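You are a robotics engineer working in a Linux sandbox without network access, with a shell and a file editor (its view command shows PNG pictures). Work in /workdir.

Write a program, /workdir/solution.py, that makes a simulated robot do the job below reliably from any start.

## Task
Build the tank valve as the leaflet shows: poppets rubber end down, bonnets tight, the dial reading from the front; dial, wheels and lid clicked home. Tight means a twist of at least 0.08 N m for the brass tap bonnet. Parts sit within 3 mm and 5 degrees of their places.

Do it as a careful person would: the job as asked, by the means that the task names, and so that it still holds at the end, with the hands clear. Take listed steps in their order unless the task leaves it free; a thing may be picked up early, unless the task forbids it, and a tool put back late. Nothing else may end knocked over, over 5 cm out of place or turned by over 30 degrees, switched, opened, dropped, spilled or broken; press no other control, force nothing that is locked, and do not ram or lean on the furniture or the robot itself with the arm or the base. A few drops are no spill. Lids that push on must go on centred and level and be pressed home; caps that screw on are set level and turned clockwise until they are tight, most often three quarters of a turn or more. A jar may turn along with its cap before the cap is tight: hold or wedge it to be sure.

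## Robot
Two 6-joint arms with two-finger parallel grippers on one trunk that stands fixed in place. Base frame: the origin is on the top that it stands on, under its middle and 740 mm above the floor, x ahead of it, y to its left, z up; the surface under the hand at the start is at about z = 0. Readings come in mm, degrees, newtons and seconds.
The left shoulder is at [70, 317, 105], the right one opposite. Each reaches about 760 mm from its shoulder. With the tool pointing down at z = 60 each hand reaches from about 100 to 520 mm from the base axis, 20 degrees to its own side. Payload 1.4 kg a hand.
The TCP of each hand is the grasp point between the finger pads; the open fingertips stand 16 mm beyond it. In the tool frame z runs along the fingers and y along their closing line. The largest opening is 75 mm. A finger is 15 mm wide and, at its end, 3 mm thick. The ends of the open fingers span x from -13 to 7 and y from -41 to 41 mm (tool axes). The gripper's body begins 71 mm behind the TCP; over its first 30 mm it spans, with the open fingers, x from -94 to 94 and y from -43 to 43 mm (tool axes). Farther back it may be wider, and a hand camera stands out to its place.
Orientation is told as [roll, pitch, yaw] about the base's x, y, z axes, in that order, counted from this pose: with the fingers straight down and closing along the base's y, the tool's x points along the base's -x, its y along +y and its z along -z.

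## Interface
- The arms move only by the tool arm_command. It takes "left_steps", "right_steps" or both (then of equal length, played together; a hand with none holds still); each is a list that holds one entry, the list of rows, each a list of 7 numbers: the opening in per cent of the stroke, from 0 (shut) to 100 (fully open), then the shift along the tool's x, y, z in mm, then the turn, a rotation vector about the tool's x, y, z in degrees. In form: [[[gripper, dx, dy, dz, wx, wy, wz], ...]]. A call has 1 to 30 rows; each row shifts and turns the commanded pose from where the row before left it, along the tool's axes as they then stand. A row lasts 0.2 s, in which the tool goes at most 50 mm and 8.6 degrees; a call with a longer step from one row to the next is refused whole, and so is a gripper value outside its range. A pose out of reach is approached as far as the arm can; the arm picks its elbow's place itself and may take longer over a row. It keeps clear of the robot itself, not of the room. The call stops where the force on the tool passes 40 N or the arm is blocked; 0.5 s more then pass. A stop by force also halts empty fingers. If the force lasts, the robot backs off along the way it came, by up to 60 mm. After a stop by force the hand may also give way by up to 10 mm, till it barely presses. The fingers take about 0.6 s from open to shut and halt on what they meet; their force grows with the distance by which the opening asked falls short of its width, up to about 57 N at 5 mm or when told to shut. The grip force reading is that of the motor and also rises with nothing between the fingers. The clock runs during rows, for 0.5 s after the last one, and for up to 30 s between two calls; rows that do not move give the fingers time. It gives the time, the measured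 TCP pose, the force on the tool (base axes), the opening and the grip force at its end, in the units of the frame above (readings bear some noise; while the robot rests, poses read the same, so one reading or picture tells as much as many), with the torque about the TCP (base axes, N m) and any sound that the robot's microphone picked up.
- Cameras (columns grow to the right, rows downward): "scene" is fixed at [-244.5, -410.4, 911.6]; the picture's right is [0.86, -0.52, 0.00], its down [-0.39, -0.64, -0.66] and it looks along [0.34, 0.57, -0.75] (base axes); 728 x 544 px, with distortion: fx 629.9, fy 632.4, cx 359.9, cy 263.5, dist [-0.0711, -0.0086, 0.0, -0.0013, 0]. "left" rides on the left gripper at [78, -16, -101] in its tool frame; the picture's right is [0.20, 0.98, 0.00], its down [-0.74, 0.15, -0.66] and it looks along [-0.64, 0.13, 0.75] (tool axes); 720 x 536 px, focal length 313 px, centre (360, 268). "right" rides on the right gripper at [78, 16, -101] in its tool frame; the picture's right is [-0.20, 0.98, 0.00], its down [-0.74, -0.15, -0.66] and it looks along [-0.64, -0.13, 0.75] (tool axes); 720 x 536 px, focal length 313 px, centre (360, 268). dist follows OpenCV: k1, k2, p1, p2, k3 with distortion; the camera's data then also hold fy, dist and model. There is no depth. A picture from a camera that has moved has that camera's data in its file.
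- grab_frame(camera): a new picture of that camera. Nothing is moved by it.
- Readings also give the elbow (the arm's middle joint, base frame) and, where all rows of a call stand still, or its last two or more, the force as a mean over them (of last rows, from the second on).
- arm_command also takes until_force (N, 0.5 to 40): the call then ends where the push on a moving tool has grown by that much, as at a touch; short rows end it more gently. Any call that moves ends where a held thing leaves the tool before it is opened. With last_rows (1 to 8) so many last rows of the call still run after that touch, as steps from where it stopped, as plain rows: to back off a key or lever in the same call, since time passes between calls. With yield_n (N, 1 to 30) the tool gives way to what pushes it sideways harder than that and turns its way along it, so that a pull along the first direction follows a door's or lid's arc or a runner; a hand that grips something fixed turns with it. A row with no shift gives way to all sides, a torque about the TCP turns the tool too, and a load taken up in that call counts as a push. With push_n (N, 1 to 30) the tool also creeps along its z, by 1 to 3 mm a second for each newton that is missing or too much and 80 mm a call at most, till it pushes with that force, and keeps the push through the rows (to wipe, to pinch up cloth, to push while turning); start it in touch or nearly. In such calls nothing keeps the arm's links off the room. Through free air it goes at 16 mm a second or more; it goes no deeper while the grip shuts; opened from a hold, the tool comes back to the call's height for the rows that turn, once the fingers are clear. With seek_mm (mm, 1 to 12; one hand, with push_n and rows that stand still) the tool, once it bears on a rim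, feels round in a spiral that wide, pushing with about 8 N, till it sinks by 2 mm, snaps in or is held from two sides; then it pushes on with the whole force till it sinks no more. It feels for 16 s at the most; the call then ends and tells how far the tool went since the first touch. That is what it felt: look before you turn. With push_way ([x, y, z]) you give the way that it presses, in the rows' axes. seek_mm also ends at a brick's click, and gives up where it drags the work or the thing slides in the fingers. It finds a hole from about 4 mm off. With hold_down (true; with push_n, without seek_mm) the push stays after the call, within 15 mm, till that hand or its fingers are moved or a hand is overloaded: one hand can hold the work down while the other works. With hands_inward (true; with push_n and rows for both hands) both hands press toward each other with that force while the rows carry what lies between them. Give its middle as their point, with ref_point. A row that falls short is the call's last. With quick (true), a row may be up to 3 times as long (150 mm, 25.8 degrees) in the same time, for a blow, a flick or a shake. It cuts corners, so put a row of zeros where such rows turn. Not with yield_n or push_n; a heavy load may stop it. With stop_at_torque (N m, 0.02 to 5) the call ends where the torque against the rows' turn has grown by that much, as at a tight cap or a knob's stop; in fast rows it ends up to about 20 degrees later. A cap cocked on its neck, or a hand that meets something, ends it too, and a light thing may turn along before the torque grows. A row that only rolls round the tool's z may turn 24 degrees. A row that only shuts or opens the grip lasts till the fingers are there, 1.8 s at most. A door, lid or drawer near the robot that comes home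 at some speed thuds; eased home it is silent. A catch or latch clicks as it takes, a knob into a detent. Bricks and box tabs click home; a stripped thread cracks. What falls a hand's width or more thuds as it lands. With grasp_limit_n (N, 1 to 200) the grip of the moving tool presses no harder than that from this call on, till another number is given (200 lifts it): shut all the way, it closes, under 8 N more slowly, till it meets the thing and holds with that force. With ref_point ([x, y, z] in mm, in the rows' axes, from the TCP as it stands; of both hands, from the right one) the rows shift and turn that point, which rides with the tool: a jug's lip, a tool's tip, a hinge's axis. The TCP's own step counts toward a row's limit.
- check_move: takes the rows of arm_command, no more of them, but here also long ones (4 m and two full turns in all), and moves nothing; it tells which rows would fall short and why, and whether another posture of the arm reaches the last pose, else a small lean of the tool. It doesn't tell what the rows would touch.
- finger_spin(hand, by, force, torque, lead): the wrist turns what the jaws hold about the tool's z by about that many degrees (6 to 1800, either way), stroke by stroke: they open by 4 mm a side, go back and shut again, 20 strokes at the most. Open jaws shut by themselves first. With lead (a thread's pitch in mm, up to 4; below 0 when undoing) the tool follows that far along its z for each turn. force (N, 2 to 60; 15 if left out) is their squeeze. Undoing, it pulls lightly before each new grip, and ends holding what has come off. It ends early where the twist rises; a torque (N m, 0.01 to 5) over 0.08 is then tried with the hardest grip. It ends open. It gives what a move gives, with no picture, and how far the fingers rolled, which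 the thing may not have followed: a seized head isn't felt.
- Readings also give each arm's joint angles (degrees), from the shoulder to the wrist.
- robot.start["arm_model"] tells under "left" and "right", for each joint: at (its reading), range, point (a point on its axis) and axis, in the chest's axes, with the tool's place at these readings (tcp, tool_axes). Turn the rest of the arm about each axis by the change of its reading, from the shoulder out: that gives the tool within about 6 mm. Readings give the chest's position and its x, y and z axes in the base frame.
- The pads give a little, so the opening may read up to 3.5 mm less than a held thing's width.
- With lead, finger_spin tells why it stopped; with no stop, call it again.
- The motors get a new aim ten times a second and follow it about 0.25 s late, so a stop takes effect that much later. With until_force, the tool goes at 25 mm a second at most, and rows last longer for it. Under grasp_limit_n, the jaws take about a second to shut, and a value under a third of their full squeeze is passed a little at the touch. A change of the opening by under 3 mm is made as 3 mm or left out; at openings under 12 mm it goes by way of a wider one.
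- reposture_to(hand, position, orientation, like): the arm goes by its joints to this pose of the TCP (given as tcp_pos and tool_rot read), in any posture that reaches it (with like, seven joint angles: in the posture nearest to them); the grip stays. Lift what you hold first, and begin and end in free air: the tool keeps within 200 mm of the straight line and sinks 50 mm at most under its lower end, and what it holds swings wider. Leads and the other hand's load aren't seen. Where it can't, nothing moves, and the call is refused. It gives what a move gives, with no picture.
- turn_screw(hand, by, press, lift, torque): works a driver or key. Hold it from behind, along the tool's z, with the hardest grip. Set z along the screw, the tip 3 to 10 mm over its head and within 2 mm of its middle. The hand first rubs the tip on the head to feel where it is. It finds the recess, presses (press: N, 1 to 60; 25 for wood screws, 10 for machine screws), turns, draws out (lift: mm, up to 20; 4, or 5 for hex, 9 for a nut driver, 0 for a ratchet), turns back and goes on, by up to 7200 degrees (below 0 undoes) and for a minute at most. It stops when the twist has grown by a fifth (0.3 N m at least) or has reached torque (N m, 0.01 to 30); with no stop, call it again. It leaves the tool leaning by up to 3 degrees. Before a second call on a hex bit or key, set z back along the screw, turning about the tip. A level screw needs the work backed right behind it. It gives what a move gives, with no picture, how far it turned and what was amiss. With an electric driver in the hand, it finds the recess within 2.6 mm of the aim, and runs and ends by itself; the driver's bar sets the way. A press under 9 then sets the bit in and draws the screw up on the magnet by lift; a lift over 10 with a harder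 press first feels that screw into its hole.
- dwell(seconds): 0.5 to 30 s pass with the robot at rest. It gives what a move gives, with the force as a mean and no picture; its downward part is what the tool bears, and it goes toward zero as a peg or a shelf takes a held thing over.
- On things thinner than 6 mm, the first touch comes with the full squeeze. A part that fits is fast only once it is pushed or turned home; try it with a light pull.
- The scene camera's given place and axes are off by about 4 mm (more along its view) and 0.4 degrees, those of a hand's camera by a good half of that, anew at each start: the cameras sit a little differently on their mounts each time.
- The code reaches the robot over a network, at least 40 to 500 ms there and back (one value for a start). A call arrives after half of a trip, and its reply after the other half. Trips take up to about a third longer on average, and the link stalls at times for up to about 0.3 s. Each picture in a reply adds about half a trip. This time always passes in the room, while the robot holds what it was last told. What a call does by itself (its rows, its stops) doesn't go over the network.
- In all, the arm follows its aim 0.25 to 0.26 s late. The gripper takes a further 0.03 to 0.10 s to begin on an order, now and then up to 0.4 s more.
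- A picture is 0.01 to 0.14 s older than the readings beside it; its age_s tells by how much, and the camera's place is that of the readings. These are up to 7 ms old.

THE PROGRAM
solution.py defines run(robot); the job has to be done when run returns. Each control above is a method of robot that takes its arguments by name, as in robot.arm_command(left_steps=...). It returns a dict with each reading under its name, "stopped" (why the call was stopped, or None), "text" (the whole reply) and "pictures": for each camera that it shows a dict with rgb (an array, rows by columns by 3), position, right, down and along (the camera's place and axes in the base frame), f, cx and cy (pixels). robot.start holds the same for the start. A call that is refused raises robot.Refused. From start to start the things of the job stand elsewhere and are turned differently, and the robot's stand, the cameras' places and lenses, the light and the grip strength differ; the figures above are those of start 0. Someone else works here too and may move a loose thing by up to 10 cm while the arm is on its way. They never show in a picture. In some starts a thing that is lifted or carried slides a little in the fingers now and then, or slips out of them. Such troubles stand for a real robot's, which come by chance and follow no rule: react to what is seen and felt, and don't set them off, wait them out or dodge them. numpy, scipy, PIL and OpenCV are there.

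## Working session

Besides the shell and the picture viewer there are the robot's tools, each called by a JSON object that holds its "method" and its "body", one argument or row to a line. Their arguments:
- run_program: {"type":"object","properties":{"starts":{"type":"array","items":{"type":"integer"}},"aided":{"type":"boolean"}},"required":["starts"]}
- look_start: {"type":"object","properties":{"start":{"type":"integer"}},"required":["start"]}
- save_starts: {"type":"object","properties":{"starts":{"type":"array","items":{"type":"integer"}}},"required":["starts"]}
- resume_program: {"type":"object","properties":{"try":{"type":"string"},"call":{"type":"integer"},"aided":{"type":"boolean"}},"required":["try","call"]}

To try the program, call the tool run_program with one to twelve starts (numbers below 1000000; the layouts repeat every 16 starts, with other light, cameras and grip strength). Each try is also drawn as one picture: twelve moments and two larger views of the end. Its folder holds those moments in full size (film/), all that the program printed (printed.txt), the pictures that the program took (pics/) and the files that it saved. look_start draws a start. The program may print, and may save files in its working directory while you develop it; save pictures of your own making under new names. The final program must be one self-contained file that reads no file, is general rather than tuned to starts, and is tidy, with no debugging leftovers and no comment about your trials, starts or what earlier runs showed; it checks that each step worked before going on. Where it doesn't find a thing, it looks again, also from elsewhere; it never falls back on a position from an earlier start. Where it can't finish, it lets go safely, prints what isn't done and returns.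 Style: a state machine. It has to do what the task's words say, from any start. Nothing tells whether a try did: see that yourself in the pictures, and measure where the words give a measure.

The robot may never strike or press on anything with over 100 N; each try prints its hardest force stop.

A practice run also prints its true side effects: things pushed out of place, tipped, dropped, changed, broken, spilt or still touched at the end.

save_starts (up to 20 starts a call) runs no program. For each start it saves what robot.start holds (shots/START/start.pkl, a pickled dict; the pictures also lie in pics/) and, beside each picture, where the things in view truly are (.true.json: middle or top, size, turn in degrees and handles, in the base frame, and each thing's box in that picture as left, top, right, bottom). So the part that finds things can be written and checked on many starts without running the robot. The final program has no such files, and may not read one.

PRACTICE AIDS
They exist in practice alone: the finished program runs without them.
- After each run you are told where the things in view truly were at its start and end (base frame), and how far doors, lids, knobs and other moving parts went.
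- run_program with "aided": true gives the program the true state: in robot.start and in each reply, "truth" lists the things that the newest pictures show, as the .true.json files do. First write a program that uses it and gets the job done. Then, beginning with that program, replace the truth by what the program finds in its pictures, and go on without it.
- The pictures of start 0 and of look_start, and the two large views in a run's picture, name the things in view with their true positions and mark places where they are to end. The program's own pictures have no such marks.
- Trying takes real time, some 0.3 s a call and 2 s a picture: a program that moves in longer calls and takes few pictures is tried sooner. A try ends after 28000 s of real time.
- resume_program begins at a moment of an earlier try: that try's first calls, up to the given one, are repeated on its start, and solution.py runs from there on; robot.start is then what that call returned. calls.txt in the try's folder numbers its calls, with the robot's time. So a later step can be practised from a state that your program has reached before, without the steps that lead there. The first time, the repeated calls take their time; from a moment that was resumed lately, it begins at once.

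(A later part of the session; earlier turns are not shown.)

```bash
cd /workdir; cat src/a_geometry.py src/b_shapes.py src/c_robot.py
```

```text
import enum
import functools
import itertools
import math
import re
from dataclasses import dataclass, field, replace

import cv2
import numpy as np
from scipy.optimize import least_squares
from scipy.spatial import ConvexHull
from scipy.spatial.transform import Rotation

# --------------------------------------------------------------------------------------
# Frames. Lengths are in mm and angles in degrees; a pose is a 4 x 4 matrix.
# --------------------------------------------------------------------------------------

UP = np.array([0.0, 0.0, 1.0])
DOWNWARD = np.diag([-1.0, 1.0, -1.0])       # the tool's axes with the fingers straight down
FINGERTIP = 16.0                            # how far the fingers reach beyond the TCP


def turn(vector):
    """The rotation matrix of a rotation vector."""
    return cv2.Rodrigues(np.radians(np.asarray(vector, float)))[0]


def turn_vector(matrix):
    return Rotation.from_matrix(matrix[:3, :3]).as_rotvec(degrees=True)


def rot_x(angle):
    c, s = math.cos(math.radians(angle)), math.sin(math.radians(angle))
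    return np.array([[1, 0, 0], [0, c, -s], [0, s, c]])


def rot_y(angle):
    c, s = math.cos(math.radians(angle)), math.sin(math.radians(angle))
    return np.array([[c, 0, s], [0, 1, 0], [-s, 0, c]])


def rot_z(angle):
    c, s = math.cos(math.radians(angle)), math.sin(math.radians(angle))
    return np.array([[c, -s, 0], [s, c, 0], [0, 0, 1]])


def pose(place=(0, 0, 0), rotation=None):
    result = np.eye(4)
    result[:3, 3] = place
    if rotation is not None:
        result[:3, :3] = rotation
    return result


def flat(x, y, z=0.0, yaw=0.0):
    """An upright pose."""
    return pose((x, y, z), rot_z(yaw))


def inverse(frame):
    return pose(-frame[:3, :3].T @ frame[:3, 3], frame[:3, :3].T)


def carry(frame, points):
    return np.asarray(points, float) @ frame[:3, :3].T + frame[:3, 3]


def from_step(step):
    """The pose of a shift and a rotation vector (six numbers)."""
    return pose(step[:3], turn(step[3:]))


def to_step(frame):
    return np.r_[frame[:3, 3], turn_vector(frame)]


def slack_about(frame, spreads):
    """The covariance of a step, given its six spreads along and about the axes of a frame."""
    rotation = frame[:3, :3]
    lever = np.radians(np.cross(frame[:3, 3], rotation.T).T)
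    spread = np.block([[rotation, lever], [np.zeros((3, 3)), rotation]]) * spreads
    return spread @ spread.T


def shifted(frame, shift):
    moved = np.array(frame, float)
    moved[..., :3, 3] += shift
    return moved


def raised(frame, height):
    return shifted(frame, UP * height)


def first_of(*poses):
    return next(each for each in poses if each is not None)


def heading(vector):
    return math.degrees(math.atan2(vector[1], vector[0]))


def yaw_of(frame):
    return heading(frame[:3, 0])


def wrap(angle, period=360.0):
    return (angle + period / 2) % period - period / 2


def norm(vector):
    return float(np.linalg.norm(vector))


def unit(vectors):
    vectors = np.asarray(vectors, float)
    return vectors / np.maximum(np.linalg.norm(vectors, axis=-1, keepdims=True), 1e-9)


def angle_between(a, b):
    return math.degrees(math.acos(float(np.clip(unit(a) @ unit(b), -1, 1))))


def apart(a, b):
    """The horizontal distance between two poses."""
    return norm(a[:2, 3] - b[:2, 3])


# --------------------------------------------------------------------------------------
# Shapes: convex solids, and the edges of them that a camera sees.
# --------------------------------------------------------------------------------------

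def ring(radius, z, x=0.0, y=0.0, corners=32, phase=0.0):
    angles = np.radians(phase) + np.arange(corners) * 2 * np.pi / corners
    return np.c_[x + radius * np.cos(angles), y + radius * np.sin(angles), np.full(corners, z)]


def circle(radius, z, x=0.0, y=0.0):
    return ring(radius, z, x, y, corners=96)


def fluted(radius, z, depth, phase=0.0):
    """The outline of a knob with twelve points."""
    inward = depth * np.abs(np.sin(np.arange(72) * np.pi / 6))
    return ring(1.0, 0.0, corners=72, phase=phase) * (radius - inward)[:, None] + UP * z


def rectangle(x0, x1, y0, y1, z):
    return np.array([(x0, y0, z), (x1, y0, z), (x1, y1, z), (x0, y1, z)], float)


def square(half, z):
    return rectangle(-half, half, -half, half, z)


def closed(loop):
    return np.vstack([loop, loop[:1]])


class Solid:
    """The convex body between two rings of points; smooth ones are round.

    drawn names the edges that show in pictures. paint is given where it is not the part's main one.
    """

    def __init__(self, low, high, smooth=False, drawn="low high sides", paint=None):
        self.low, self.high, self.smooth, self.drawn, self.paint = low, high, smooth, drawn, paint
        self.corners = np.vstack([low, high])
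        self.outward = np.cross(np.roll(low, -1, 0) - np.roll(low, 1, 0), high - low)
        faces = ConvexHull(self.corners).equations
        self.faces = faces[np.unique(faces.round(3) + 0.0, axis=0, return_index=True)[1]]

    def moved(self, frame):
        return Solid(carry(frame, self.low), carry(frame, self.high), self.smooth, self.drawn, self.paint)

    def lines(self):
        """The edges that are the same from every side."""
        found = []
        for name, loop in (("low", self.low), ("high", self.high)):
            if name in self.drawn:
                found.append(closed(loop))
        if "sides" in self.drawn and not self.smooth:
            found += [np.array(pair) for pair in zip(self.low, self.high)]
        return found

    def contours(self, eye):
        """The two lines along which a round side turns away from the eye."""
        if not self.smooth or "sides" not in self.drawn:
            return []
        facing = np.sum(self.outward * (eye - self.low), axis=1)
        found = []
        for i in np.flatnonzero(facing * np.roll(facing, -1) < 0):
            j = (i + 1) % len(facing)
            share = facing[i] / (facing[i] - facing[j])
            found.append(np.array([loop[i] + share * (loop[j] - loop[i])
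                                   for loop in (self.low, self.high)]))
        return found

    def crossing(self, points, eye, grow):
        """At what share of the way from each point to the eye it leaves this solid; 0 if it misses it."""
        sides = self.faces[:, :3] @ eye + self.faces[:, 3] - grow
        faces = (self.faces - (0, 0, 0, grow)) / (np.abs(sides[:, None]) + 1e-9)
        heights = faces[:, :3] @ points.T + faces[:, 3:]
        enter, leave = heights[sides <= 0].max(axis=0, initial=0), -heights[sides > 0].max(axis=0, initial=-1e9)
        return np.where(enter < leave, leave / (1 + np.abs(leave)), 0)

    def distance(self, points):
        """A lower bound of the points' distances; below zero inside."""
        return (self.faces[:, :3] @ points.T + self.faces[:, 3:]).max(axis=0)


def bar(radius, z0, z1, x=0.0, y=0.0, top=None, **looks):
    corners = 72 if radius > 30 else 40
    return Solid(ring(radius, z0, x, y, corners), ring(top or radius, z1, x, y, corners), True, **looks)


def box(x0, x1, y0, y1, z0, z1, drawn="low high sides", paint=None):
    return Solid(rectangle(x0, x1, y0, y1, z0), rectangle(x0, x1, y0, y1, z1), False, drawn, paint)


def dots_along(lines, gap):
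    """Points about a gap apart on the polylines, and the lines' directions there."""
    points, directions = [np.zeros((0, 3))], [np.zeros((0, 3))]
    for line in lines:
        legs = np.diff(line, axis=0)
        ends = np.r_[0, np.cumsum(np.linalg.norm(legs, axis=1))]
        count = max(1, round(ends[-1] / gap))
        at = (np.arange(count) + 0.5) * ends[-1] / count
        leg = np.clip(np.searchsorted(ends, at) - 1, 0, len(legs) - 1)
        directions.append(unit(legs[leg]))
        points.append(line[leg] + directions[-1] * (at - ends[leg])[:, None])
    return np.vstack(points), np.vstack(directions)


class Shape:
    """Solids, with further lines on their faces (bores, chamfers, rims)."""

    def __init__(self, solids, lines=()):
        self.solids = list(solids)
        self.lines = list(lines) + [line for solid in self.solids for line in solid.lines()]
        self.corners = np.vstack([solid.corners for solid in self.solids])
        self.size = np.ptp(self.corners, axis=0)
        self.middle = self.corners.min(axis=0) + self.size / 2
        self.radius = float(np.linalg.norm(self.corners - self.middle, axis=1).max())

    def hides(self, points, eye, grow=-0.15):
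        """Which points have the shape between them and the eye."""
        sights, middle = unit(points - eye), self.middle - eye
        passing = np.linalg.norm(middle - sights * np.maximum(sights @ middle, 0)[:, None], axis=1)
        left = passing < self.radius + 2 * max(grow, 0)
        hidden = np.zeros(len(points), bool)
        for solid in self.solids:
            if solid.paint != "clear" and left.any():
                hidden[left] = solid.crossing(points[left], eye, grow) > 0
                left &= ~hidden
        return hidden

    @functools.lru_cache(maxsize=None)
    def dots(self, gap):
        return dots_along(self.lines, gap)

    def edges(self, eye, gap):
        """Points on the edges that can be seen from the eye, and the edges' directions."""
        contours = [line for solid in self.solids for line in solid.contours(eye)]
        gap = 1.1 ** round(math.log(gap, 1.1))
        points, directions = map(np.vstack, zip(self.dots(gap), dots_along(contours, gap)))
        seen = ~self.hides(points + 0.3 * unit(eye - points), eye)
        return points[seen], directions[seen]

    def skin(self):
        """Points all over the box round the shape."""
        counts = np.ceil(self.size / 14).astype(int) + 1
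        lattice = np.stack(np.meshgrid(*(np.linspace(-0.5, 0.5, count) for count in counts)), -1).reshape(-1, 3)
        return self.middle + self.size * lattice[np.abs(lattice).max(axis=1) == 0.5]

    def box_distance(self, points):
        return np.linalg.norm(np.maximum(np.abs(points - self.middle) - self.size / 2, 0), axis=1)

    def distance(self, points):
        return np.min([solid.distance(points) for solid in self.solids], axis=0)


# --------------------------------------------------------------------------------------
# The robot's build. side is +1 for the right arm and -1 for the left one. Joint angles are
# rows of six; most functions take many rows at once.
# --------------------------------------------------------------------------------------

JOINT_LOW = np.array([-148.0, -88, 17, -88, 2, -118])
JOINT_HIGH = np.array([173.0, 118, 175, 88, 178, 118])
HOME = np.array([0.0, 25, 73, 82, 90, 0])
UPPER_ARM, FOREARM, FOREARM_RISE, WRIST_LINK = 264.0, 245.0, 60.0, 74.0
SHOULDER = np.array([20.0, 0.0, 105.0])
WRIST_TO_TOOL = pose(rotation=rot_y(90)) @ pose((44.0, 0.0, 166.3))
STROKE = 75.0

# Sections of a finger: z in the tool's frame, x of its back edge, and its thickness.
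FINGER = np.array([(16, -7, 3), (-12, -28, 8), (-35, -52, 17), (-55, -75, 25.5), (-71, -92, 26)])
FINGER_FRONT = 6.5
# The edges of the right hand's shut fingers that its camera sees: outer outline, inner back edge.
FINGER_EDGES = {
    -1: ([(6.28, -2.64, 13.12), (6.31, -6.54, -11.27), (6.37, -22.6, -50.12), (5.44, -23.43, -68.53)],
         [(-6.78, 0.66, 14.82), (-50.16, -2.11, -33.59)]),
    1: ([(5.59, 3.99, 12.46), (6.43, 8.01, -13.4), (6.26, 25.44, -54.92), (6.3, 25.35, -62.9)],
        [(1.79, -0.97, 11.15), (-65.59, 3.54, -44.4)])}


def hinges(axis, angles):
    """Poses that turn about one of the axes."""
    angles = np.radians(angles)
    frames = np.tile(np.eye(4), (len(angles), 1, 1))
    i, j = (axis + 1) % 3, (axis + 2) % 3
    frames[:, i, i] = frames[:, j, j] = np.cos(angles)
    frames[:, j, i] = np.sin(angles)
    frames[:, i, j] = -frames[:, j, i]
    return frames


def foot(side):
    return pose((60.0, -300.0 * side, 0.0))


def links(side, joints):
    """The poses of upper arm, forearm, wrist link, roll motor and tool."""
    q = np.atleast_2d(joints).T
    upper = foot(side) @ hinges(2, side * q[0]) @ pose(SHOULDER) @ hinges(1, q[1])
    fore = upper @ pose((0, 0, UPPER_ARM)) @ hinges(1, q[2] - 90)
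    wrist = fore @ pose((FOREARM, 0, FOREARM_RISE)) @ hinges(1, q[3])
    motor = wrist @ pose((WRIST_LINK, 0, 0)) @ hinges(2, side * (90 - q[4]))
    return upper, fore, wrist, motor, motor @ hinges(0, side * q[5]) @ WRIST_TO_TOOL


def solve_joints(side, tools):
    """The joint angles that give the tool's poses; NaN where the arm is too short."""
    wrist = inverse(foot(side)) @ np.reshape(tools, (-1, 4, 4)) @ inverse(WRIST_TO_TOOL)
    swing = np.degrees(np.arctan2(wrist[:, 1, 3], wrist[:, 0, 3]))
    m = pose(-SHOULDER) @ hinges(2, -swing) @ wrist
    pitch = np.arctan2(-m[:, 2, 0], m[:, 0, 0])
    out, up = m[:, 0, 3] - WRIST_LINK * np.cos(pitch), m[:, 2, 3] + WRIST_LINK * np.sin(pitch)
    span, lower = np.hypot(out, up), math.hypot(FOREARM, FOREARM_RISE)
    with np.errstate(invalid="ignore"):
        lean = np.arctan2(out, up) - np.arccos((UPPER_ARM ** 2 + span ** 2 - lower ** 2)
                                               / (2 * UPPER_ARM * span))
        bend = math.atan2(FOREARM_RISE, FOREARM) + np.arccos(
            (span ** 2 - UPPER_ARM ** 2 - lower ** 2) / (2 * UPPER_ARM * lower))
    sway, roll = np.arcsin(np.clip(m[:, 1, 0], -1, 1)), np.arctan2(-m[:, 1, 2], m[:, 1, 1])
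    return np.c_[side * swing, np.degrees(np.c_[lean, bend, pitch + np.pi / 2 - lean - bend,
                                                np.pi / 2 - side * sway, side * roll])]


def sag(joints):
    """By how much the joints give under the arm's weight, beyond what their motors tell."""
    q = np.radians(np.atleast_2d(joints).T)
    pitch, none = q[1] + q[2] + q[3] - np.pi / 2, np.zeros_like(q[0])
    return np.c_[none, 0.3 * np.sin(q[1]), none, 0.56 * np.cos(pitch),
                 0.53 * np.sin(pitch) * np.cos(q[4]), none]


def joint_room(joints):
    """How far the joints are from their nearest limit."""
    return np.nan_to_num(np.minimum(joints - JOINT_LOW, JOINT_HIGH - joints).min(axis=-1), nan=-90)


def camera_mount(side):
    along, right = unit([-0.6435, -0.1325 * side, 0.754]), np.array([-0.2035 * side, 0.979, 0])
    right = unit(right - along * (along @ right))
    return pose((78, 16 * side, -101), np.c_[right, np.cross(along, right), along])


def finger_edges(side, width):
    lines = [(np.array(line) + (0, sign * width / 2, 0)) * (1, side, 1)
             for sign, pair in FINGER_EDGES.items() for line in pair]
    legs = [line[i:i + 2] for line in lines for i in range(len(line) - 1)]
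    return Shape([box(-1, 1, -1, 1, -21, -20, drawn="")], legs)


@functools.lru_cache(maxsize=None)
def gripper_shape(width):
    """What the gripper hides from its camera."""
    solids = [box(-92, 12, -66, 66, -101, -71)]
    for sign in (-1, 1):
        cuts = [rectangle(back, FINGER_FRONT, sign * width / 2, sign * (width / 2 + thickness), z)
                for z, back, thickness in FINGER]
        solids += [Solid(*pair) for pair in zip(cuts, cuts[1:])]
    return Shape(solids)


@functools.lru_cache(maxsize=None)
def gripper_balls(side, width):
    """Balls (x, y, z, radius) that fill the gripper, in the tool's frame."""
    balls = []
    for z in (14.5, 8, 1, -7, -15, -25, -37, -52, -66):
        back, thickness = (np.interp(-z, -FINGER[:, 0], FINGER[:, k]) for k in (1, 2))
        radius = thickness / 2
        count = math.ceil((FINGER_FRONT - back - thickness) / max(5, 1.3 * radius)) + 1
        balls += [(x, sign * (width / 2 + radius), z, radius) for sign in (-1, 1)
                  for x in np.linspace(back + radius, FINGER_FRONT - radius, count)]
    balls += [(-87, y, -60, 7) for y in np.linspace(-43, 43, 7)]
    balls += [(x, y, -86, 16) for x in (-78, -55, -30, -6) for y in (-30, 0, 30)]
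    balls += [(-44, 0, z, 33) for z in (-115, -145, -170)]
    balls += [(x, 0.2 * x * side, -109, 6) for x in (0, 15, 30, 45, 60)]
    cube = [(x, y, z) for x in (-6, 6) for y in (-6, 6) for z in (-18, -6)]
    balls += [(*point, 8) for point in carry(camera_mount(side), cube)]
    return np.array(balls, float)


LINK_BALLS = [np.array(balls, float) for balls in (
    [(0, 0, z, 45) for z in range(0, 265, 53)],
    [(x, 0, FOREARM_RISE, 38) for x in range(20, 246, 45)],
    [(35, 0, 0, 36), (WRIST_LINK, 0, 68, 42)],
    [(0, 0, 0, 36)])]


def place_balls(frames, balls):
    """The balls carried by each of the frames: an array of frames by balls by four."""
    centres = balls[:, :3] @ frames[:, :3, :3].transpose(0, 2, 1) + frames[:, None, :3, 3]
    return np.concatenate([centres, np.broadcast_to(balls[:, 3:], centres.shape[:2] + (1,))], axis=2)
```

```bash
cd /workdir; cat src/d_parts.py src/i_plan.py
```

```text
# --------------------------------------------------------------------------------------
# The valve and its parts. A part's frame has its origin under its middle as it stands.
# The valve's x points from its front to its back, its y to the left.
# --------------------------------------------------------------------------------------

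TANK_TOP, WELL_TOP, TAP_TOP, HOUSING_HEIGHT = 40.0, 73.0, 77.0, 76.0
WELL = (-22.0, 0.0)
LEFT_TAP, RIGHT_TAP = (14.0, 27.0), (14.0, -27.0)
WALL_MIDDLE = 66.7      # of the housing, from its centre
POPPET_HOLES, POPPET_HOLE_FLOOR = (-20.0, 20.0), 10.0
ROUGH = 30.0            # the cost of a grip that will only do for moving a part about on the bench


@dataclass(eq=False)
class Grip:
    spot: np.ndarray    # the tool's axes at the middle of the pinch, in the part's frame
    bite: float         # how far the fingertips reach beyond the spot
    width: float
    cost: float

    @property
    def tool(self):
        return self.spot @ pose((0, 0, self.bite - FINGERTIP))

    def fits(self, shape):
        """Whether the fingers get as far as this width before they meet another part of the shape."""
        balls = gripper_balls(1, round(self.width) + 3)
        return (shape.distance(carry(self.tool, balls[:, :3])) > balls[:, 3]).all()


def pinches(spot, width, yaws=(0, 90, 180, 270), bites=(4.0,), lean=60, cost=0.0, roll=0):
    """Grips at a spot, turned about the part's z and tilted about their closing line."""
    return [Grip(pose(spot, rot_x(roll) @ rot_z(yaw) @ rot_y(tilt) @ DOWNWARD), bite, width,
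                 cost + 3 * rank + min(abs(tilt), 60) ** 2 / 400)
            for yaw in yaws for tilt in np.arange(-lean, lean + 1, 7.5) for rank, bite in enumerate(bites)]


def lying(shape, rotation):
    """The pose of a turned shape that touches the bench, with its middle over the origin."""
    x, y, _ = rotation @ shape.middle
    return pose((-x, -y, -(shape.corners @ rotation[2]).min()), rotation)


ON_SIDE, UPSIDE_DOWN = rot_y(90), rot_y(180)


@dataclass(eq=False)
class Kind:
    name: str
    paint: str
    shape: Shape
    period: float = 360.0       # its outline repeats after this turn about its z; 0 if it is round
    grips: list = field(default_factory=list)
    tumbles: tuple = ()         # how else than upright it can lie on the bench
    squeeze: float = 57.0
    two_ended: bool = False     # whether it is the same upside down

    def __post_init__(self):
        self.rests = [np.eye(4)] + [lying(self.shape, rotation) for rotation in self.tumbles]
        self.grips = [grip for grip in self.grips if grip.fits(self.shape)]
        self.end_over_end = pose(UP * 2 * self.shape.middle[2], UPSIDE_DOWN)
        self.turns = np.array([flat(0, 0, 0, yaw) for yaw in np.arange(0, 360, self.period or 15)])
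        if self.two_ended:
            self.turns = np.vstack([self.turns, self.turns @ self.end_over_end])


@dataclass(eq=False)
class Thing:
    kind: Kind
    pose: np.ndarray
    seated: bool = False
    doubt: float = 0.0      # how far it may be from that pose

    @property
    def middle(self):
        return carry(self.pose, self.kind.shape.middle)

    @property
    def upright(self):
        return self.pose[2, 2] > 0.85

    @property
    def turns(self):
        """The changes of its frame that make no difference. An upright dial shows which way it faces."""
        return self.kind.turns[:1] if self.kind is DIAL and self.upright else self.kind.turns


VALVE = Kind("valve", "red", Shape(
    [bar(100.6, 1.7, 19.6, drawn="low high"), bar(100.5, 19.6, 36.75, top=95.9, drawn="high"),
     bar(88, 30, TANK_TOP, drawn=""), box(-50, 50, -50, 50, TANK_TOP, 44.8, drawn="low high"),
     Solid(square(50, 44.8), square(47.5, 48), drawn="high"),
     bar(44, 48, 61), bar(16.9, 61, WELL_TOP, *WELL)]
    + [bar(12.4, 61, TAP_TOP, *tap) for tap in (LEFT_TAP, RIGHT_TAP)]
    + [box(25, 42, y - 6, y + 6, 63, 75, drawn="") for _, y in (LEFT_TAP, RIGHT_TAP)]
    + [bar(4.1, 48, 51.2, x, y, drawn="high") for x in (-39, 39) for y in (-39, 39)]
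    + [box(-16, 16, -126, 126, 0, 10, drawn="")],
    [closed(circle(10.1, WELL_TOP, *WELL))]
    + [closed(circle(8.1, TAP_TOP, *tap)) for tap in (LEFT_TAP, RIGHT_TAP)]))

LEAFLET = Kind("leaflet", "white", Shape(
    [Solid(rectangle(-96, 96, -210, 210, 0), rectangle(38, 40, -210, 210, 265), drawn="")],
    [closed(np.array([(-96, -210, 0), (-96, 210, 0), (38, 210, 265), (38, -210, 265)], float))]
    + [np.array([(-96, y, 0), (96, y, 0)], float) for y in (-210, 210)]))

STAND = Kind("robot's stand", "black", Shape(
    [bar(60, 0, 110), bar(32, 110, 560), bar(120, 560, 760, 20)]
    + [solid for y in (-300, 300) for solid in (box(26, 100, y - 101, y + 101, 0, 6), bar(45, 6, 125, 65, y))]))

BLOCK = Kind("drilled block", "brown", Shape(
    [box(-39.8, 39.8, -25.85, 25.85, 0.2, 21.85)], [closed(circle(7, 21.85, x)) for x in POPPET_HOLES]), 180)

POPPET = Kind("poppet", "steel", Shape(
    [bar(5.85, 0.5, 2, drawn="low", paint="black"), bar(5.9, 2, 26.75, paint="mirror"),
     bar(5.9, 26.75, 27.65, top=5, drawn="high")]),
    0, pinches((0, 0, 22), 12, bites=(4, 1), lean=150) + pinches((0, 0, 25), 12, bites=(4, 1), lean=150, cost=2)
    + pinches((0, 0, 6), 12, bites=(4, 1), lean=180, cost=8), (ON_SIDE, UPSIDE_DOWN), 20)

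BONNET = Kind("bonnet", "brass", Shape(
    [bar(7.8, 0.7, 6.65, drawn="low sides"),
     Solid(ring(12.6, 6.65, corners=6, phase=30), ring(12.6, 18.2, corners=6, phase=30)),
     bar(10.1, 18.2, 21, drawn="high"), bar(4.6, 21, 30.6, drawn="low sides", paint="mirror"),
     bar(4.6, 30.6, 31.7, top=3.8, drawn="high", paint="steel")]),
    60, pinches((0, 0, 13.5), 22, range(30, 360, 60)) + pinches((0, 0, 13), 25, (0, 180), (4, 1), 180, 10),
    (ON_SIDE,))

ROTOR = Kind("rotor", "black", Shape(
    [bar(9.15, 0.1, 0.95, top=10, drawn="low"), bar(10, 0.95, 19.05), bar(10, 19.05, 19.9, top=9.15, drawn="high"),
     bar(3, 0, 20, drawn="low high", paint="gleam")]),
    0, pinches((0, 0, 15), 20, bites=(4, 1), lean=120), (ON_SIDE,), 20, two_ended=True)

DIAL = Kind("dial", "black", Shape(
    [bar(17.7, 0.1, 13.4, drawn="low sides"), bar(17.7, 13.4, 14.9, top=16.2, drawn="high"),
     bar(16, 14, 14.95, drawn="", paint="white")], [closed(circle(10.2, 0.1))]),
    0, pinches((0, 0, 9), 36, range(0, 360, 15), (4, 1)) + pinches((0, 0, 9), 36, (0, 180), (4, 1), 150)
    + pinches((0, 0, 4), 36, (0, 180), (5, 3), 180, 4), (ON_SIDE, UPSIDE_DOWN))

WHEEL_SHAPE = Shape(
    [bar(15.75, 5.8, 14.3, drawn=""), bar(15.75, 14.3, 15.8, top=14.4, drawn=""), bar(9.2, 0.2, 5.8)],
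    [closed(fluted(radius, z, 1.15, 15)) for radius, z in ((17, 5.8), (17, 14.3), (15.6, 15.85))]
    + [closed(circle(5.05, 0.2))])
RED_WHEEL, GREEN_WHEEL = (
    Kind(colour + " wheel", colour, WHEEL_SHAPE, 30, pinches((0, 0, 11), 33, bites=(4, 1), lean=150)
         + pinches((0, 0, 6), 33, (0, 180), (5, 3), 180, 6), (ON_SIDE, UPSIDE_DOWN)) for colour in ("red", "green"))


def housing_shape(outer=68.3, inner=65.3, top=75.3, floor=2.7, hole=50.6, slot=15.65, sill=37.3):
    solids = []
    for frame in (flat(0, 0), flat(0, 0, 0, 180)):
        solids += [solid.moved(frame) for solid in (
            box(inner, outer, -outer, outer, 0, top, ""), box(-slot, slot, inner, outer, 0, sill, ""),
            box(-outer, -slot, inner, outer, 0, top, ""), box(slot, outer, inner, outer, 0, top, ""),
            box(hole, inner, -inner, inner, 0, floor, ""), box(-inner, inner, hole, inner, 0, floor, ""))]
    lines = [closed(square(*loop)) for loop in ((outer, 0), (inner, floor), (hole, floor), (hole, 0))]
    for half, bottom in ((outer, 0), (inner, floor)):
        rim = [(-half, top), (-slot, top), (-slot, sill), (slot, sill), (slot, top), (half, top)]
        for side in (-half, half):
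            lines += [np.array([(x, side, z) for x, z in leg]) for leg in zip(rim, rim[1:])]
            lines += [np.array([(side, -half, top), (side, half, top)])]
            lines += [np.array([(x, side, bottom), (x, side, top)]) for x in (-half, half)]
    return Shape(solids, lines)


HOUSING = Kind("housing", "yellow", housing_shape(), 180, [
    grip for side in (-WALL_MIDDLE, WALL_MIDDLE) for grip in
    pinches((side, 0, 60), 3, (90, 270), (8,))
    + [grip for x in (-38, 38) for grip in pinches((x, side, 60), 3, (0, 180), (8,), cost=4)]
    + [grip for y in (-30, -15, 15, 30) for grip in pinches((side, y, 66), 3, (90, 270), (6,), 67.5, ROUGH)]])


def stub_shape(faces=(-16.25, -13, -9.5, -6.2), half=19.9, web=15, top=37.7, end=15.25):
    """A plate with a groove round it, and a tube that points along x."""
    axis = pose((0, 0, 20), rot_y(90))
    solids = [box(*faces[:2], -half, half, 0, top, ""), box(*faces[1:3], -web, web, 4, top, ""),
              box(*faces[2:], -half, half, 0, top, ""), bar(12.8, faces[3], end, drawn="high sides").moved(axis),
              box(faces[3], 5.8, -3, 3, 0, 7.6)]
    side = [(faces[0], half), (faces[1], half), (faces[1], web), (faces[2], web), (faces[2], half), (faces[3], half)]
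    rim = closed(np.array([(x, y, top) for x, y in side] + [(x, -y, top) for x, y in side[::-1]]))
    lines = [rim[i:i + 2] for i in range(len(rim) - 1)]
    lines += [np.array([(x, y, 0), (x, y, top)]) for x in faces for y in (-half, half)]
    lines += [np.array([(x, -half, 0), (x, half, 0)]) for x in faces[::3]]
    return Shape(solids, lines + [carry(axis, closed(circle(9.7, x))) for x in (faces[0], end)])


STUB = Kind("hose stub", "black", stub_shape(), 360,
            pinches((-11.2, 0, 33), 40, (0, 180), (4, 2), 120) + pinches((-11.2, 0, 19), 40, (0, 180), (5, 2), 180, 6)
            + pinches((-0.5, 0, 30), 31.5, (90, 270), (5,), cost=3) + pinches((4, 0, 20), 26, (0, 180), (5,), 180, 5)
            + pinches((-0.5, 0, 22), 31.5, (90, 270), (4,), 180, 6)
            + pinches((-11.2, 0, 19), 38, (0, 180), (0, -8), 180, 8, roll=90)
            + pinches((-0.5, -3.5, 22), 45, (135, 315), (5,), cost=ROUGH)
            + pinches((-0.5, 3.5, 22), 45, (45, 225), (5,), cost=ROUGH),
            (ON_SIDE @ rot_z(180), ON_SIDE @ rot_z(71.7), ON_SIDE @ rot_z(-71.7), rot_y(167.3), ON_SIDE))

LID = Kind("lid", "yellow", Shape(
    [box(-68.2, 68.2, -68.2, 68.2, 6, 10.4, "high", "clear"), box(-64, 64, -64, 64, 0, 6, "", "clear"),
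     bar(18.1, 9, 26.9, drawn="")]
    + [box(63.3, 68, -68, 68, 9, 10.3, "", "steel").moved(flat(0, 0, 0, yaw)) for yaw in range(0, 360, 90)],
    [closed(line) for line in (square(63.05, 10.4), fluted(19, 9.3, 0.75, 15), fluted(19, 24.85, 0.75, 15),
                               fluted(17, 27, 0.75, 15))]),
    90, pinches((0, 0, 20), 37, range(0, 360, 30), (5, 2)))

LOOSE_THINGS = {HOUSING: 1, LID: 1, BLOCK: 1, DIAL: 1, RED_WHEEL: 1, GREEN_WHEEL: 1,
                BONNET: 2, STUB: 2, ROTOR: 1, POPPET: 2}


@dataclass(eq=False)
class Step:
    """One part's way into its place. Heights are those of the part's origin over the bench."""
    title: str
    kind: Kind
    place: tuple        # in the valve's frame
    clear: float        # from this height it goes straight down
    mouth: float        # here it meets what it goes into
    release: float      # down to here the fingers lead it
    home: float
    base: Kind = VALVE  # what it is lined up with
    yaw: float = 0.0
    press: float = 0.0  # the force that clicks it home

    def seat(self, base, height, like=None):
        """A pose straight over the place, given the pose of the base; as far as may be, turned like another."""
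        seat = base @ flat(*self.place, height - TANK_TOP * (self.base is HOUSING), self.yaw)
        if like is None or self.kind is DIAL:
            return seat
        yaw = yaw_of(inverse(seat) @ like)
        return seat @ flat(0, 0, 0, yaw - wrap(yaw, self.kind.period) if self.kind.period >= 90 else yaw)


HOUSING_TOP = TANK_TOP + HOUSING_HEIGHT
SIDES = (("left", LEFT_TAP, 1), ("right", RIGHT_TAP, -1))
LEAFLET_STEPS = (
    [Step(name + " poppet", POPPET, tap, 100, TAP_TOP, 62, 62) for name, tap, _ in SIDES]
    + [Step(name + " bonnet", BONNET, tap, 110, 90, TAP_TOP, 72) for name, tap, _ in SIDES]
    + [Step("rotor", ROTOR, WELL, 103, WELL_TOP, 65, 61.7),
       Step("dial", DIAL, WELL, 108, 82, 75.5, 74.3, press=30),
       Step("red wheel", RED_WHEEL, LEFT_TAP, 122, 104, 95, 93, press=30),
       Step("green wheel", GREEN_WHEEL, RIGHT_TAP, 122, 104, 95, 93, press=30),
       Step("housing", HOUSING, (0, 0), 122, 48, TANK_TOP, TANK_TOP)]
    + [Step(name + " hose stub", STUB, (0, sign * (WALL_MIDDLE + 11.25)), 132, HOUSING_TOP, 89, 78,
            HOUSING, 90 * sign) for name, _, sign in SIDES]
    + [Step("lid", LID, (0, 0), 134, HOUSING_TOP, 111, 109.3, HOUSING, press=30)])

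# --------------------------------------------------------------------------------------
# Choosing the arm and the grip for a part, and a stop on the bench where one grip won't do.
# --------------------------------------------------------------------------------------

LIFT = 45.0         # a part is taken from this far above, and lifted as far
PLAY = 22.0         # by so much the fingers stand wider than a part before they take it
LET_GO = 9.0        # and by so much when they let go of it
HAND_LIFT = 25.0    # an empty hand comes down on a part in its place from this far above
STOP_COST = 15.0


@dataclass
class Move:
    arm: Arm
    thing: Thing
    grip: Grip
    start: np.ndarray   # the thing's pose when it is taken, turned so as to suit the grip
    goal: np.ndarray    # and when it is let go
    final: bool         # whether that is its place on the valve
    cost: float


def cheapest(moves):
    return min((move for move in moves if move and move.cost < np.inf), key=lambda move: move.cost, default=None)


def upright_enough(tools):
    return (tools[:, 2, 2] < -0.35) & (np.abs(tools[:, 2, 1]) < 0.6)


def squeeze_cost(gaps):
    return np.where(gaps > 0.8, 12 / np.maximum(gaps, 0.8) ** 1.5, np.inf)


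def strain(arm, tools, lift):
    """The cost of holding the tool at each pose and lifting it from there; inf if out of reach."""
    costs = np.full(len(tools), np.inf)
    sound = np.flatnonzero(upright_enough(tools))
    if len(sound):
        tools = tools[sound]
        sight = -tools[:, 2, :3] @ unit((-78, 0, 125))
        out = np.linalg.norm(tools[:, :2, 3] - foot(arm.side)[:2, 3], axis=1)
        costs[sound] = 40 * np.maximum(0.65 - sight, 0) ** 2 + 50 * tools[:, 2, 1] ** 2 + (np.maximum(175 - out, 0) / 15) ** 2
        for height in (0, lift):
            room = joint_room(arm.joints_for(raised(tools, height)))
            costs[sound] += np.where(room > 3, (np.maximum(14 - room, 0) / 9) ** 2, np.inf)
    return costs


class Planner:
    def __init__(self, bench):
        self.bench = bench
        self.failed = []    # arms and poses of their tools that came to nothing

    def access(self, arm, poses, grips, play, lift, skip=()):
        """The cost of having a hand at a thing, by the thing's pose and the grip."""
        tools = (poses[:, None] @ np.array([grip.tool for grip in grips])).reshape(-1, 4, 4)
        widths = np.tile(np.minimum([grip.width + play for grip in grips], STROKE), len(poses))
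        costs = strain(arm, tools, lift)
        for width in np.unique(widths[np.isfinite(costs)]):
            chosen = np.flatnonzero(np.isfinite(costs) & (widths == width))
            _, first, same = np.unique(tools[chosen].round(2).reshape(-1, 16) + 0.0, axis=0,
                                       return_index=True, return_inverse=True)
            gaps = np.full(len(first), FAR)
            for height in (0, 0.3 * lift, lift):
                clear = np.flatnonzero(gaps > 0)
                for some in np.array_split(clear, len(clear) // 400 + 1) if len(clear) else ():
                    joints = arm.joints_for(raised(tools[chosen[first[some]]], height))
                    gaps[some] = np.minimum(gaps[some], np.minimum(*self.bench.room(arm, joints, width, skip, alone=True)))
            costs[chosen] += squeeze_cost(gaps[same.ravel()])
        for other, tool in self.failed:
            if other is arm:
                costs += 12 * np.exp(-np.sum(((tools - tool)[:, :3] / (0.6, 0.6, 0.6, 40)) ** 2, axis=(1, 2)))
        return costs.reshape(len(poses), -1)

    def picks(self, arm, thing):
        """The costs of taking a thing, by its turn and the grip. The camera should see it from above it."""
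        grips, poses = thing.kind.grips, thing.pose @ thing.turns
        costs = self.access(arm, poses, grips, PLAY, LIFT) + [grip.cost for grip in grips]
        turns, usable = np.nonzero(costs < np.inf)
        if len(usable):
            eyes = raised(poses[turns] @ np.array([grips[index].tool for index in usable]) @ arm.mount, LIFT)[:, :3, 3]
            sights = np.linspace(thing.middle, eyes, 20, axis=1)[:, 3:]
            gaps = self.bench.gaps(np.concatenate([sights, np.zeros_like(sights[..., :1])], axis=2), [thing])
            costs[turns, usable] += np.interp(gaps, (3, 10), (40, 0))
        return costs

    def drops(self, arm, thing, goals, grips, lift, final):
        """The costs of leaving a thing, by the goal and the grip. A part goes in best under an upright hand."""
        costs = [25 * (1 + grip.spot[2, 2]) if grip.cost < ROUGH else np.inf for grip in grips] if final else 0
        return self.access(arm, goals, grips, LET_GO, lift, [thing]) + costs

    def move_to(self, thing, picks, goals, lift, final):
        """The best move of a thing to one of the goals, if there is any."""
        moves = []
        for arm, costs in zip(self.bench.arms, picks):
            usable = np.flatnonzero(costs.min(axis=0) < np.inf)
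            if len(usable):
                grips, costs = [thing.kind.grips[index] for index in usable], costs[:, usable]
                totals = self.drops(arm, thing, goals, grips, lift, final) + costs.min(axis=0)
                goal, grip = np.unravel_index(totals.argmin(), totals.shape)
                moves.append(Move(arm, thing, grips[grip], thing.pose @ thing.turns[costs[:, grip].argmin()], goals[goal],
                                  final, totals.min() + apart(thing.pose, goals[goal]) / 200))
        return cheapest(moves)

    def stops(self, thing, rests):
        """Poses in which a thing could be put down, and the rest that each of them has."""
        found = [(flat(*spot, 0, yaw) @ rest, index) for spot in self.bench.free_spots(thing)
                 for index, rest in enumerate(rests) for yaw in range(0, 360, 30)]
        return np.array([stop for stop, _ in found]).reshape(-1, 4, 4), np.array([index for _, index in found], int)

    def holds(self, kind, stops, ways):
        """The rough costs of having a hand at a thing on the open bench, by arm, stop and grip."""
        own = np.array([grip.tool for grip in kind.grips])
        costs = np.full((len(self.bench.arms), len(stops), len(own)), np.inf)
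        for way in np.unique(ways):
            placed = place_balls(kind.rests[way] @ own, gripper_balls(1, 30))
            low = squeeze_cost((placed[..., 2] - placed[..., 3]).min(axis=1))
            usable = np.flatnonzero(np.isfinite(low) & upright_enough(kind.rests[way] @ own))
            tools = stops[ways == way, None] @ own[usable]
            for each, arm in zip(costs, self.bench.arms):
                each[np.ix_(ways == way, usable)] = low[usable] + strain(arm, tools.reshape(-1, 4, 4), LIFT).reshape(tools.shape[:2])
        return costs

    def stopover(self, thing, picks, goals, lift):
        """The best move to a free spot on the bench from which the thing gets to a goal, in some more moves."""
        kind, arms = thing.kind, self.bench.arms
        stops, ways = self.stops(thing, kind.rests[:1] if thing.upright else kind.rests)
        if not len(stops):
            return None
        holds = self.holds(kind, stops, ways)
        takes = holds + [grip.cost for grip in kind.grips]
        last = np.array([self.drops(arm, thing, goals, kind.grips, lift, True).min(axis=0) for arm in arms])
        barred = np.where((ways > 0) & (kind is DIAL), np.inf, 0)
        values = STOP_COST + barred + (takes + last[:, None]).min(axis=(0, 2))
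        for _ in range(3):
            onward = (holds + values[:, None]).min(axis=1)
            values = np.minimum(values, STOP_COST + (takes + onward[:, None]).min(axis=(0, 2)))
        totals = (holds + np.min(picks, axis=1)[:, None]).min(axis=(0, 2)) + values
        moves = []
        for index in np.argsort(totals)[:min(30, np.isfinite(totals).sum())]:
            if any(move.cost < totals[index] + 6 for move in moves):
                break
            move = self.move_to(thing, picks, stops[index:index + 1], LIFT, False)
            if move:
                now, thing.pose = thing.pose, stops[index]
                again = np.min([self.picks(arm, thing) for arm in arms], axis=1)
                move.cost += STOP_COST + np.min(again + np.minimum(onward, last + barred[index]))
                thing.pose = now
                moves.append(move)
        return cheapest(moves)

    def put_down(self, move):
        """The best move that frees a hand of what it holds: to a free spot, or back to where it was."""
        arm, thing = move.arm, move.thing
        stops, ways = self.stops(thing, thing.kind.rests)
        stops, ways = np.vstack([stops, move.start[None]]), np.r_[ways, 1]
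        grips = [move.grip, replace(move.grip, spot=inverse(arm.load.pose) @ arm.load.pinch)]
        costs = (self.access(arm, stops, grips, LET_GO, LIFT, [thing]) + (STOP_COST + 10, 0)
                 + (STOP_COST * (ways > 0) + np.linalg.norm(stops[:, :2, 3] - arm.tool[:2, 3], axis=1) / 100)[:, None])
        stop, grip = np.unravel_index(costs.argmin(), costs.shape) if costs.min() < np.inf else (-1, 0)
        return Move(arm, thing, grips[grip], move.start, stops[stop], False, 0.0)

    def landing(self, move):
        """The tool's pose that sets the held thing down: as level as the hand has room for, if it has slid."""
        arm, held, planned = move.arm, move.arm.load.pose, inverse(move.grip.tool)
        lowest = lambda frame: carry(frame, move.thing.kind.shape.corners)[:, 2].min()
        for share in (1.0, 0.75, 0.5, 0.25, 0.0):
            tool = move.goal @ inverse(planned @ from_step(share * to_step(inverse(planned) @ held)))
            tool = raised(tool, lowest(move.goal) - lowest(tool @ held))
            joints = arm.joints_for([tool, raised(tool, LIFT)])
            if joint_room(joints).min() > 2 and np.min(self.bench.room(arm, joints, arm.width, [move.thing])) > 0:
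                return tool
        return raised(move.goal @ move.grip.tool, max(0.0, lowest(move.goal) - lowest(move.goal @ move.grip.tool @ held)))

    def handle(self, thing, seat, grips, play, sweeps):
        """The best move that has a hand at a part in its place, and turns it by one of the sweeps."""
        moves = []
        for arm, sweep in itertools.product(self.bench.arms, sweeps):
            poses = np.array([seat @ flat(0, 0, 0, yaw) for yaw in np.linspace(0, sweep, round(abs(sweep) / 15) + 1)])
            costs = self.access(arm, poses, grips, play, HAND_LIFT, [thing]).max(axis=0) + [4 * grip.cost for grip in grips]
            moves.append(Move(arm, thing, grips[costs.argmin()], seat, seat @ flat(0, 0, 0, sweep), True,
                              costs.min() + 10 * sweeps.index(sweep)))
        return cheapest(moves)

    def plan(self, step, things):
        """The best next move for a step, with one of the things that would do for it."""
        seat, lift = step.seat(self.bench.base(step).pose, step.release), step.clear - step.release
        goals = seat[None] if step.kind is DIAL else np.array([seat @ turn for turn in step.kind.turns if turn[2, 2] > 0])
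        picks = {thing: [self.picks(arm, thing) for arm in self.bench.arms] for thing in things}
        direct = cheapest(self.move_to(thing, picks[thing], goals, lift, True)
                          for thing in things if thing.upright or thing.kind is not DIAL)
        if direct and direct.cost < 25:
            return direct
        return cheapest([direct] + [self.stopover(thing, picks[thing], goals, lift) for thing in things])
```

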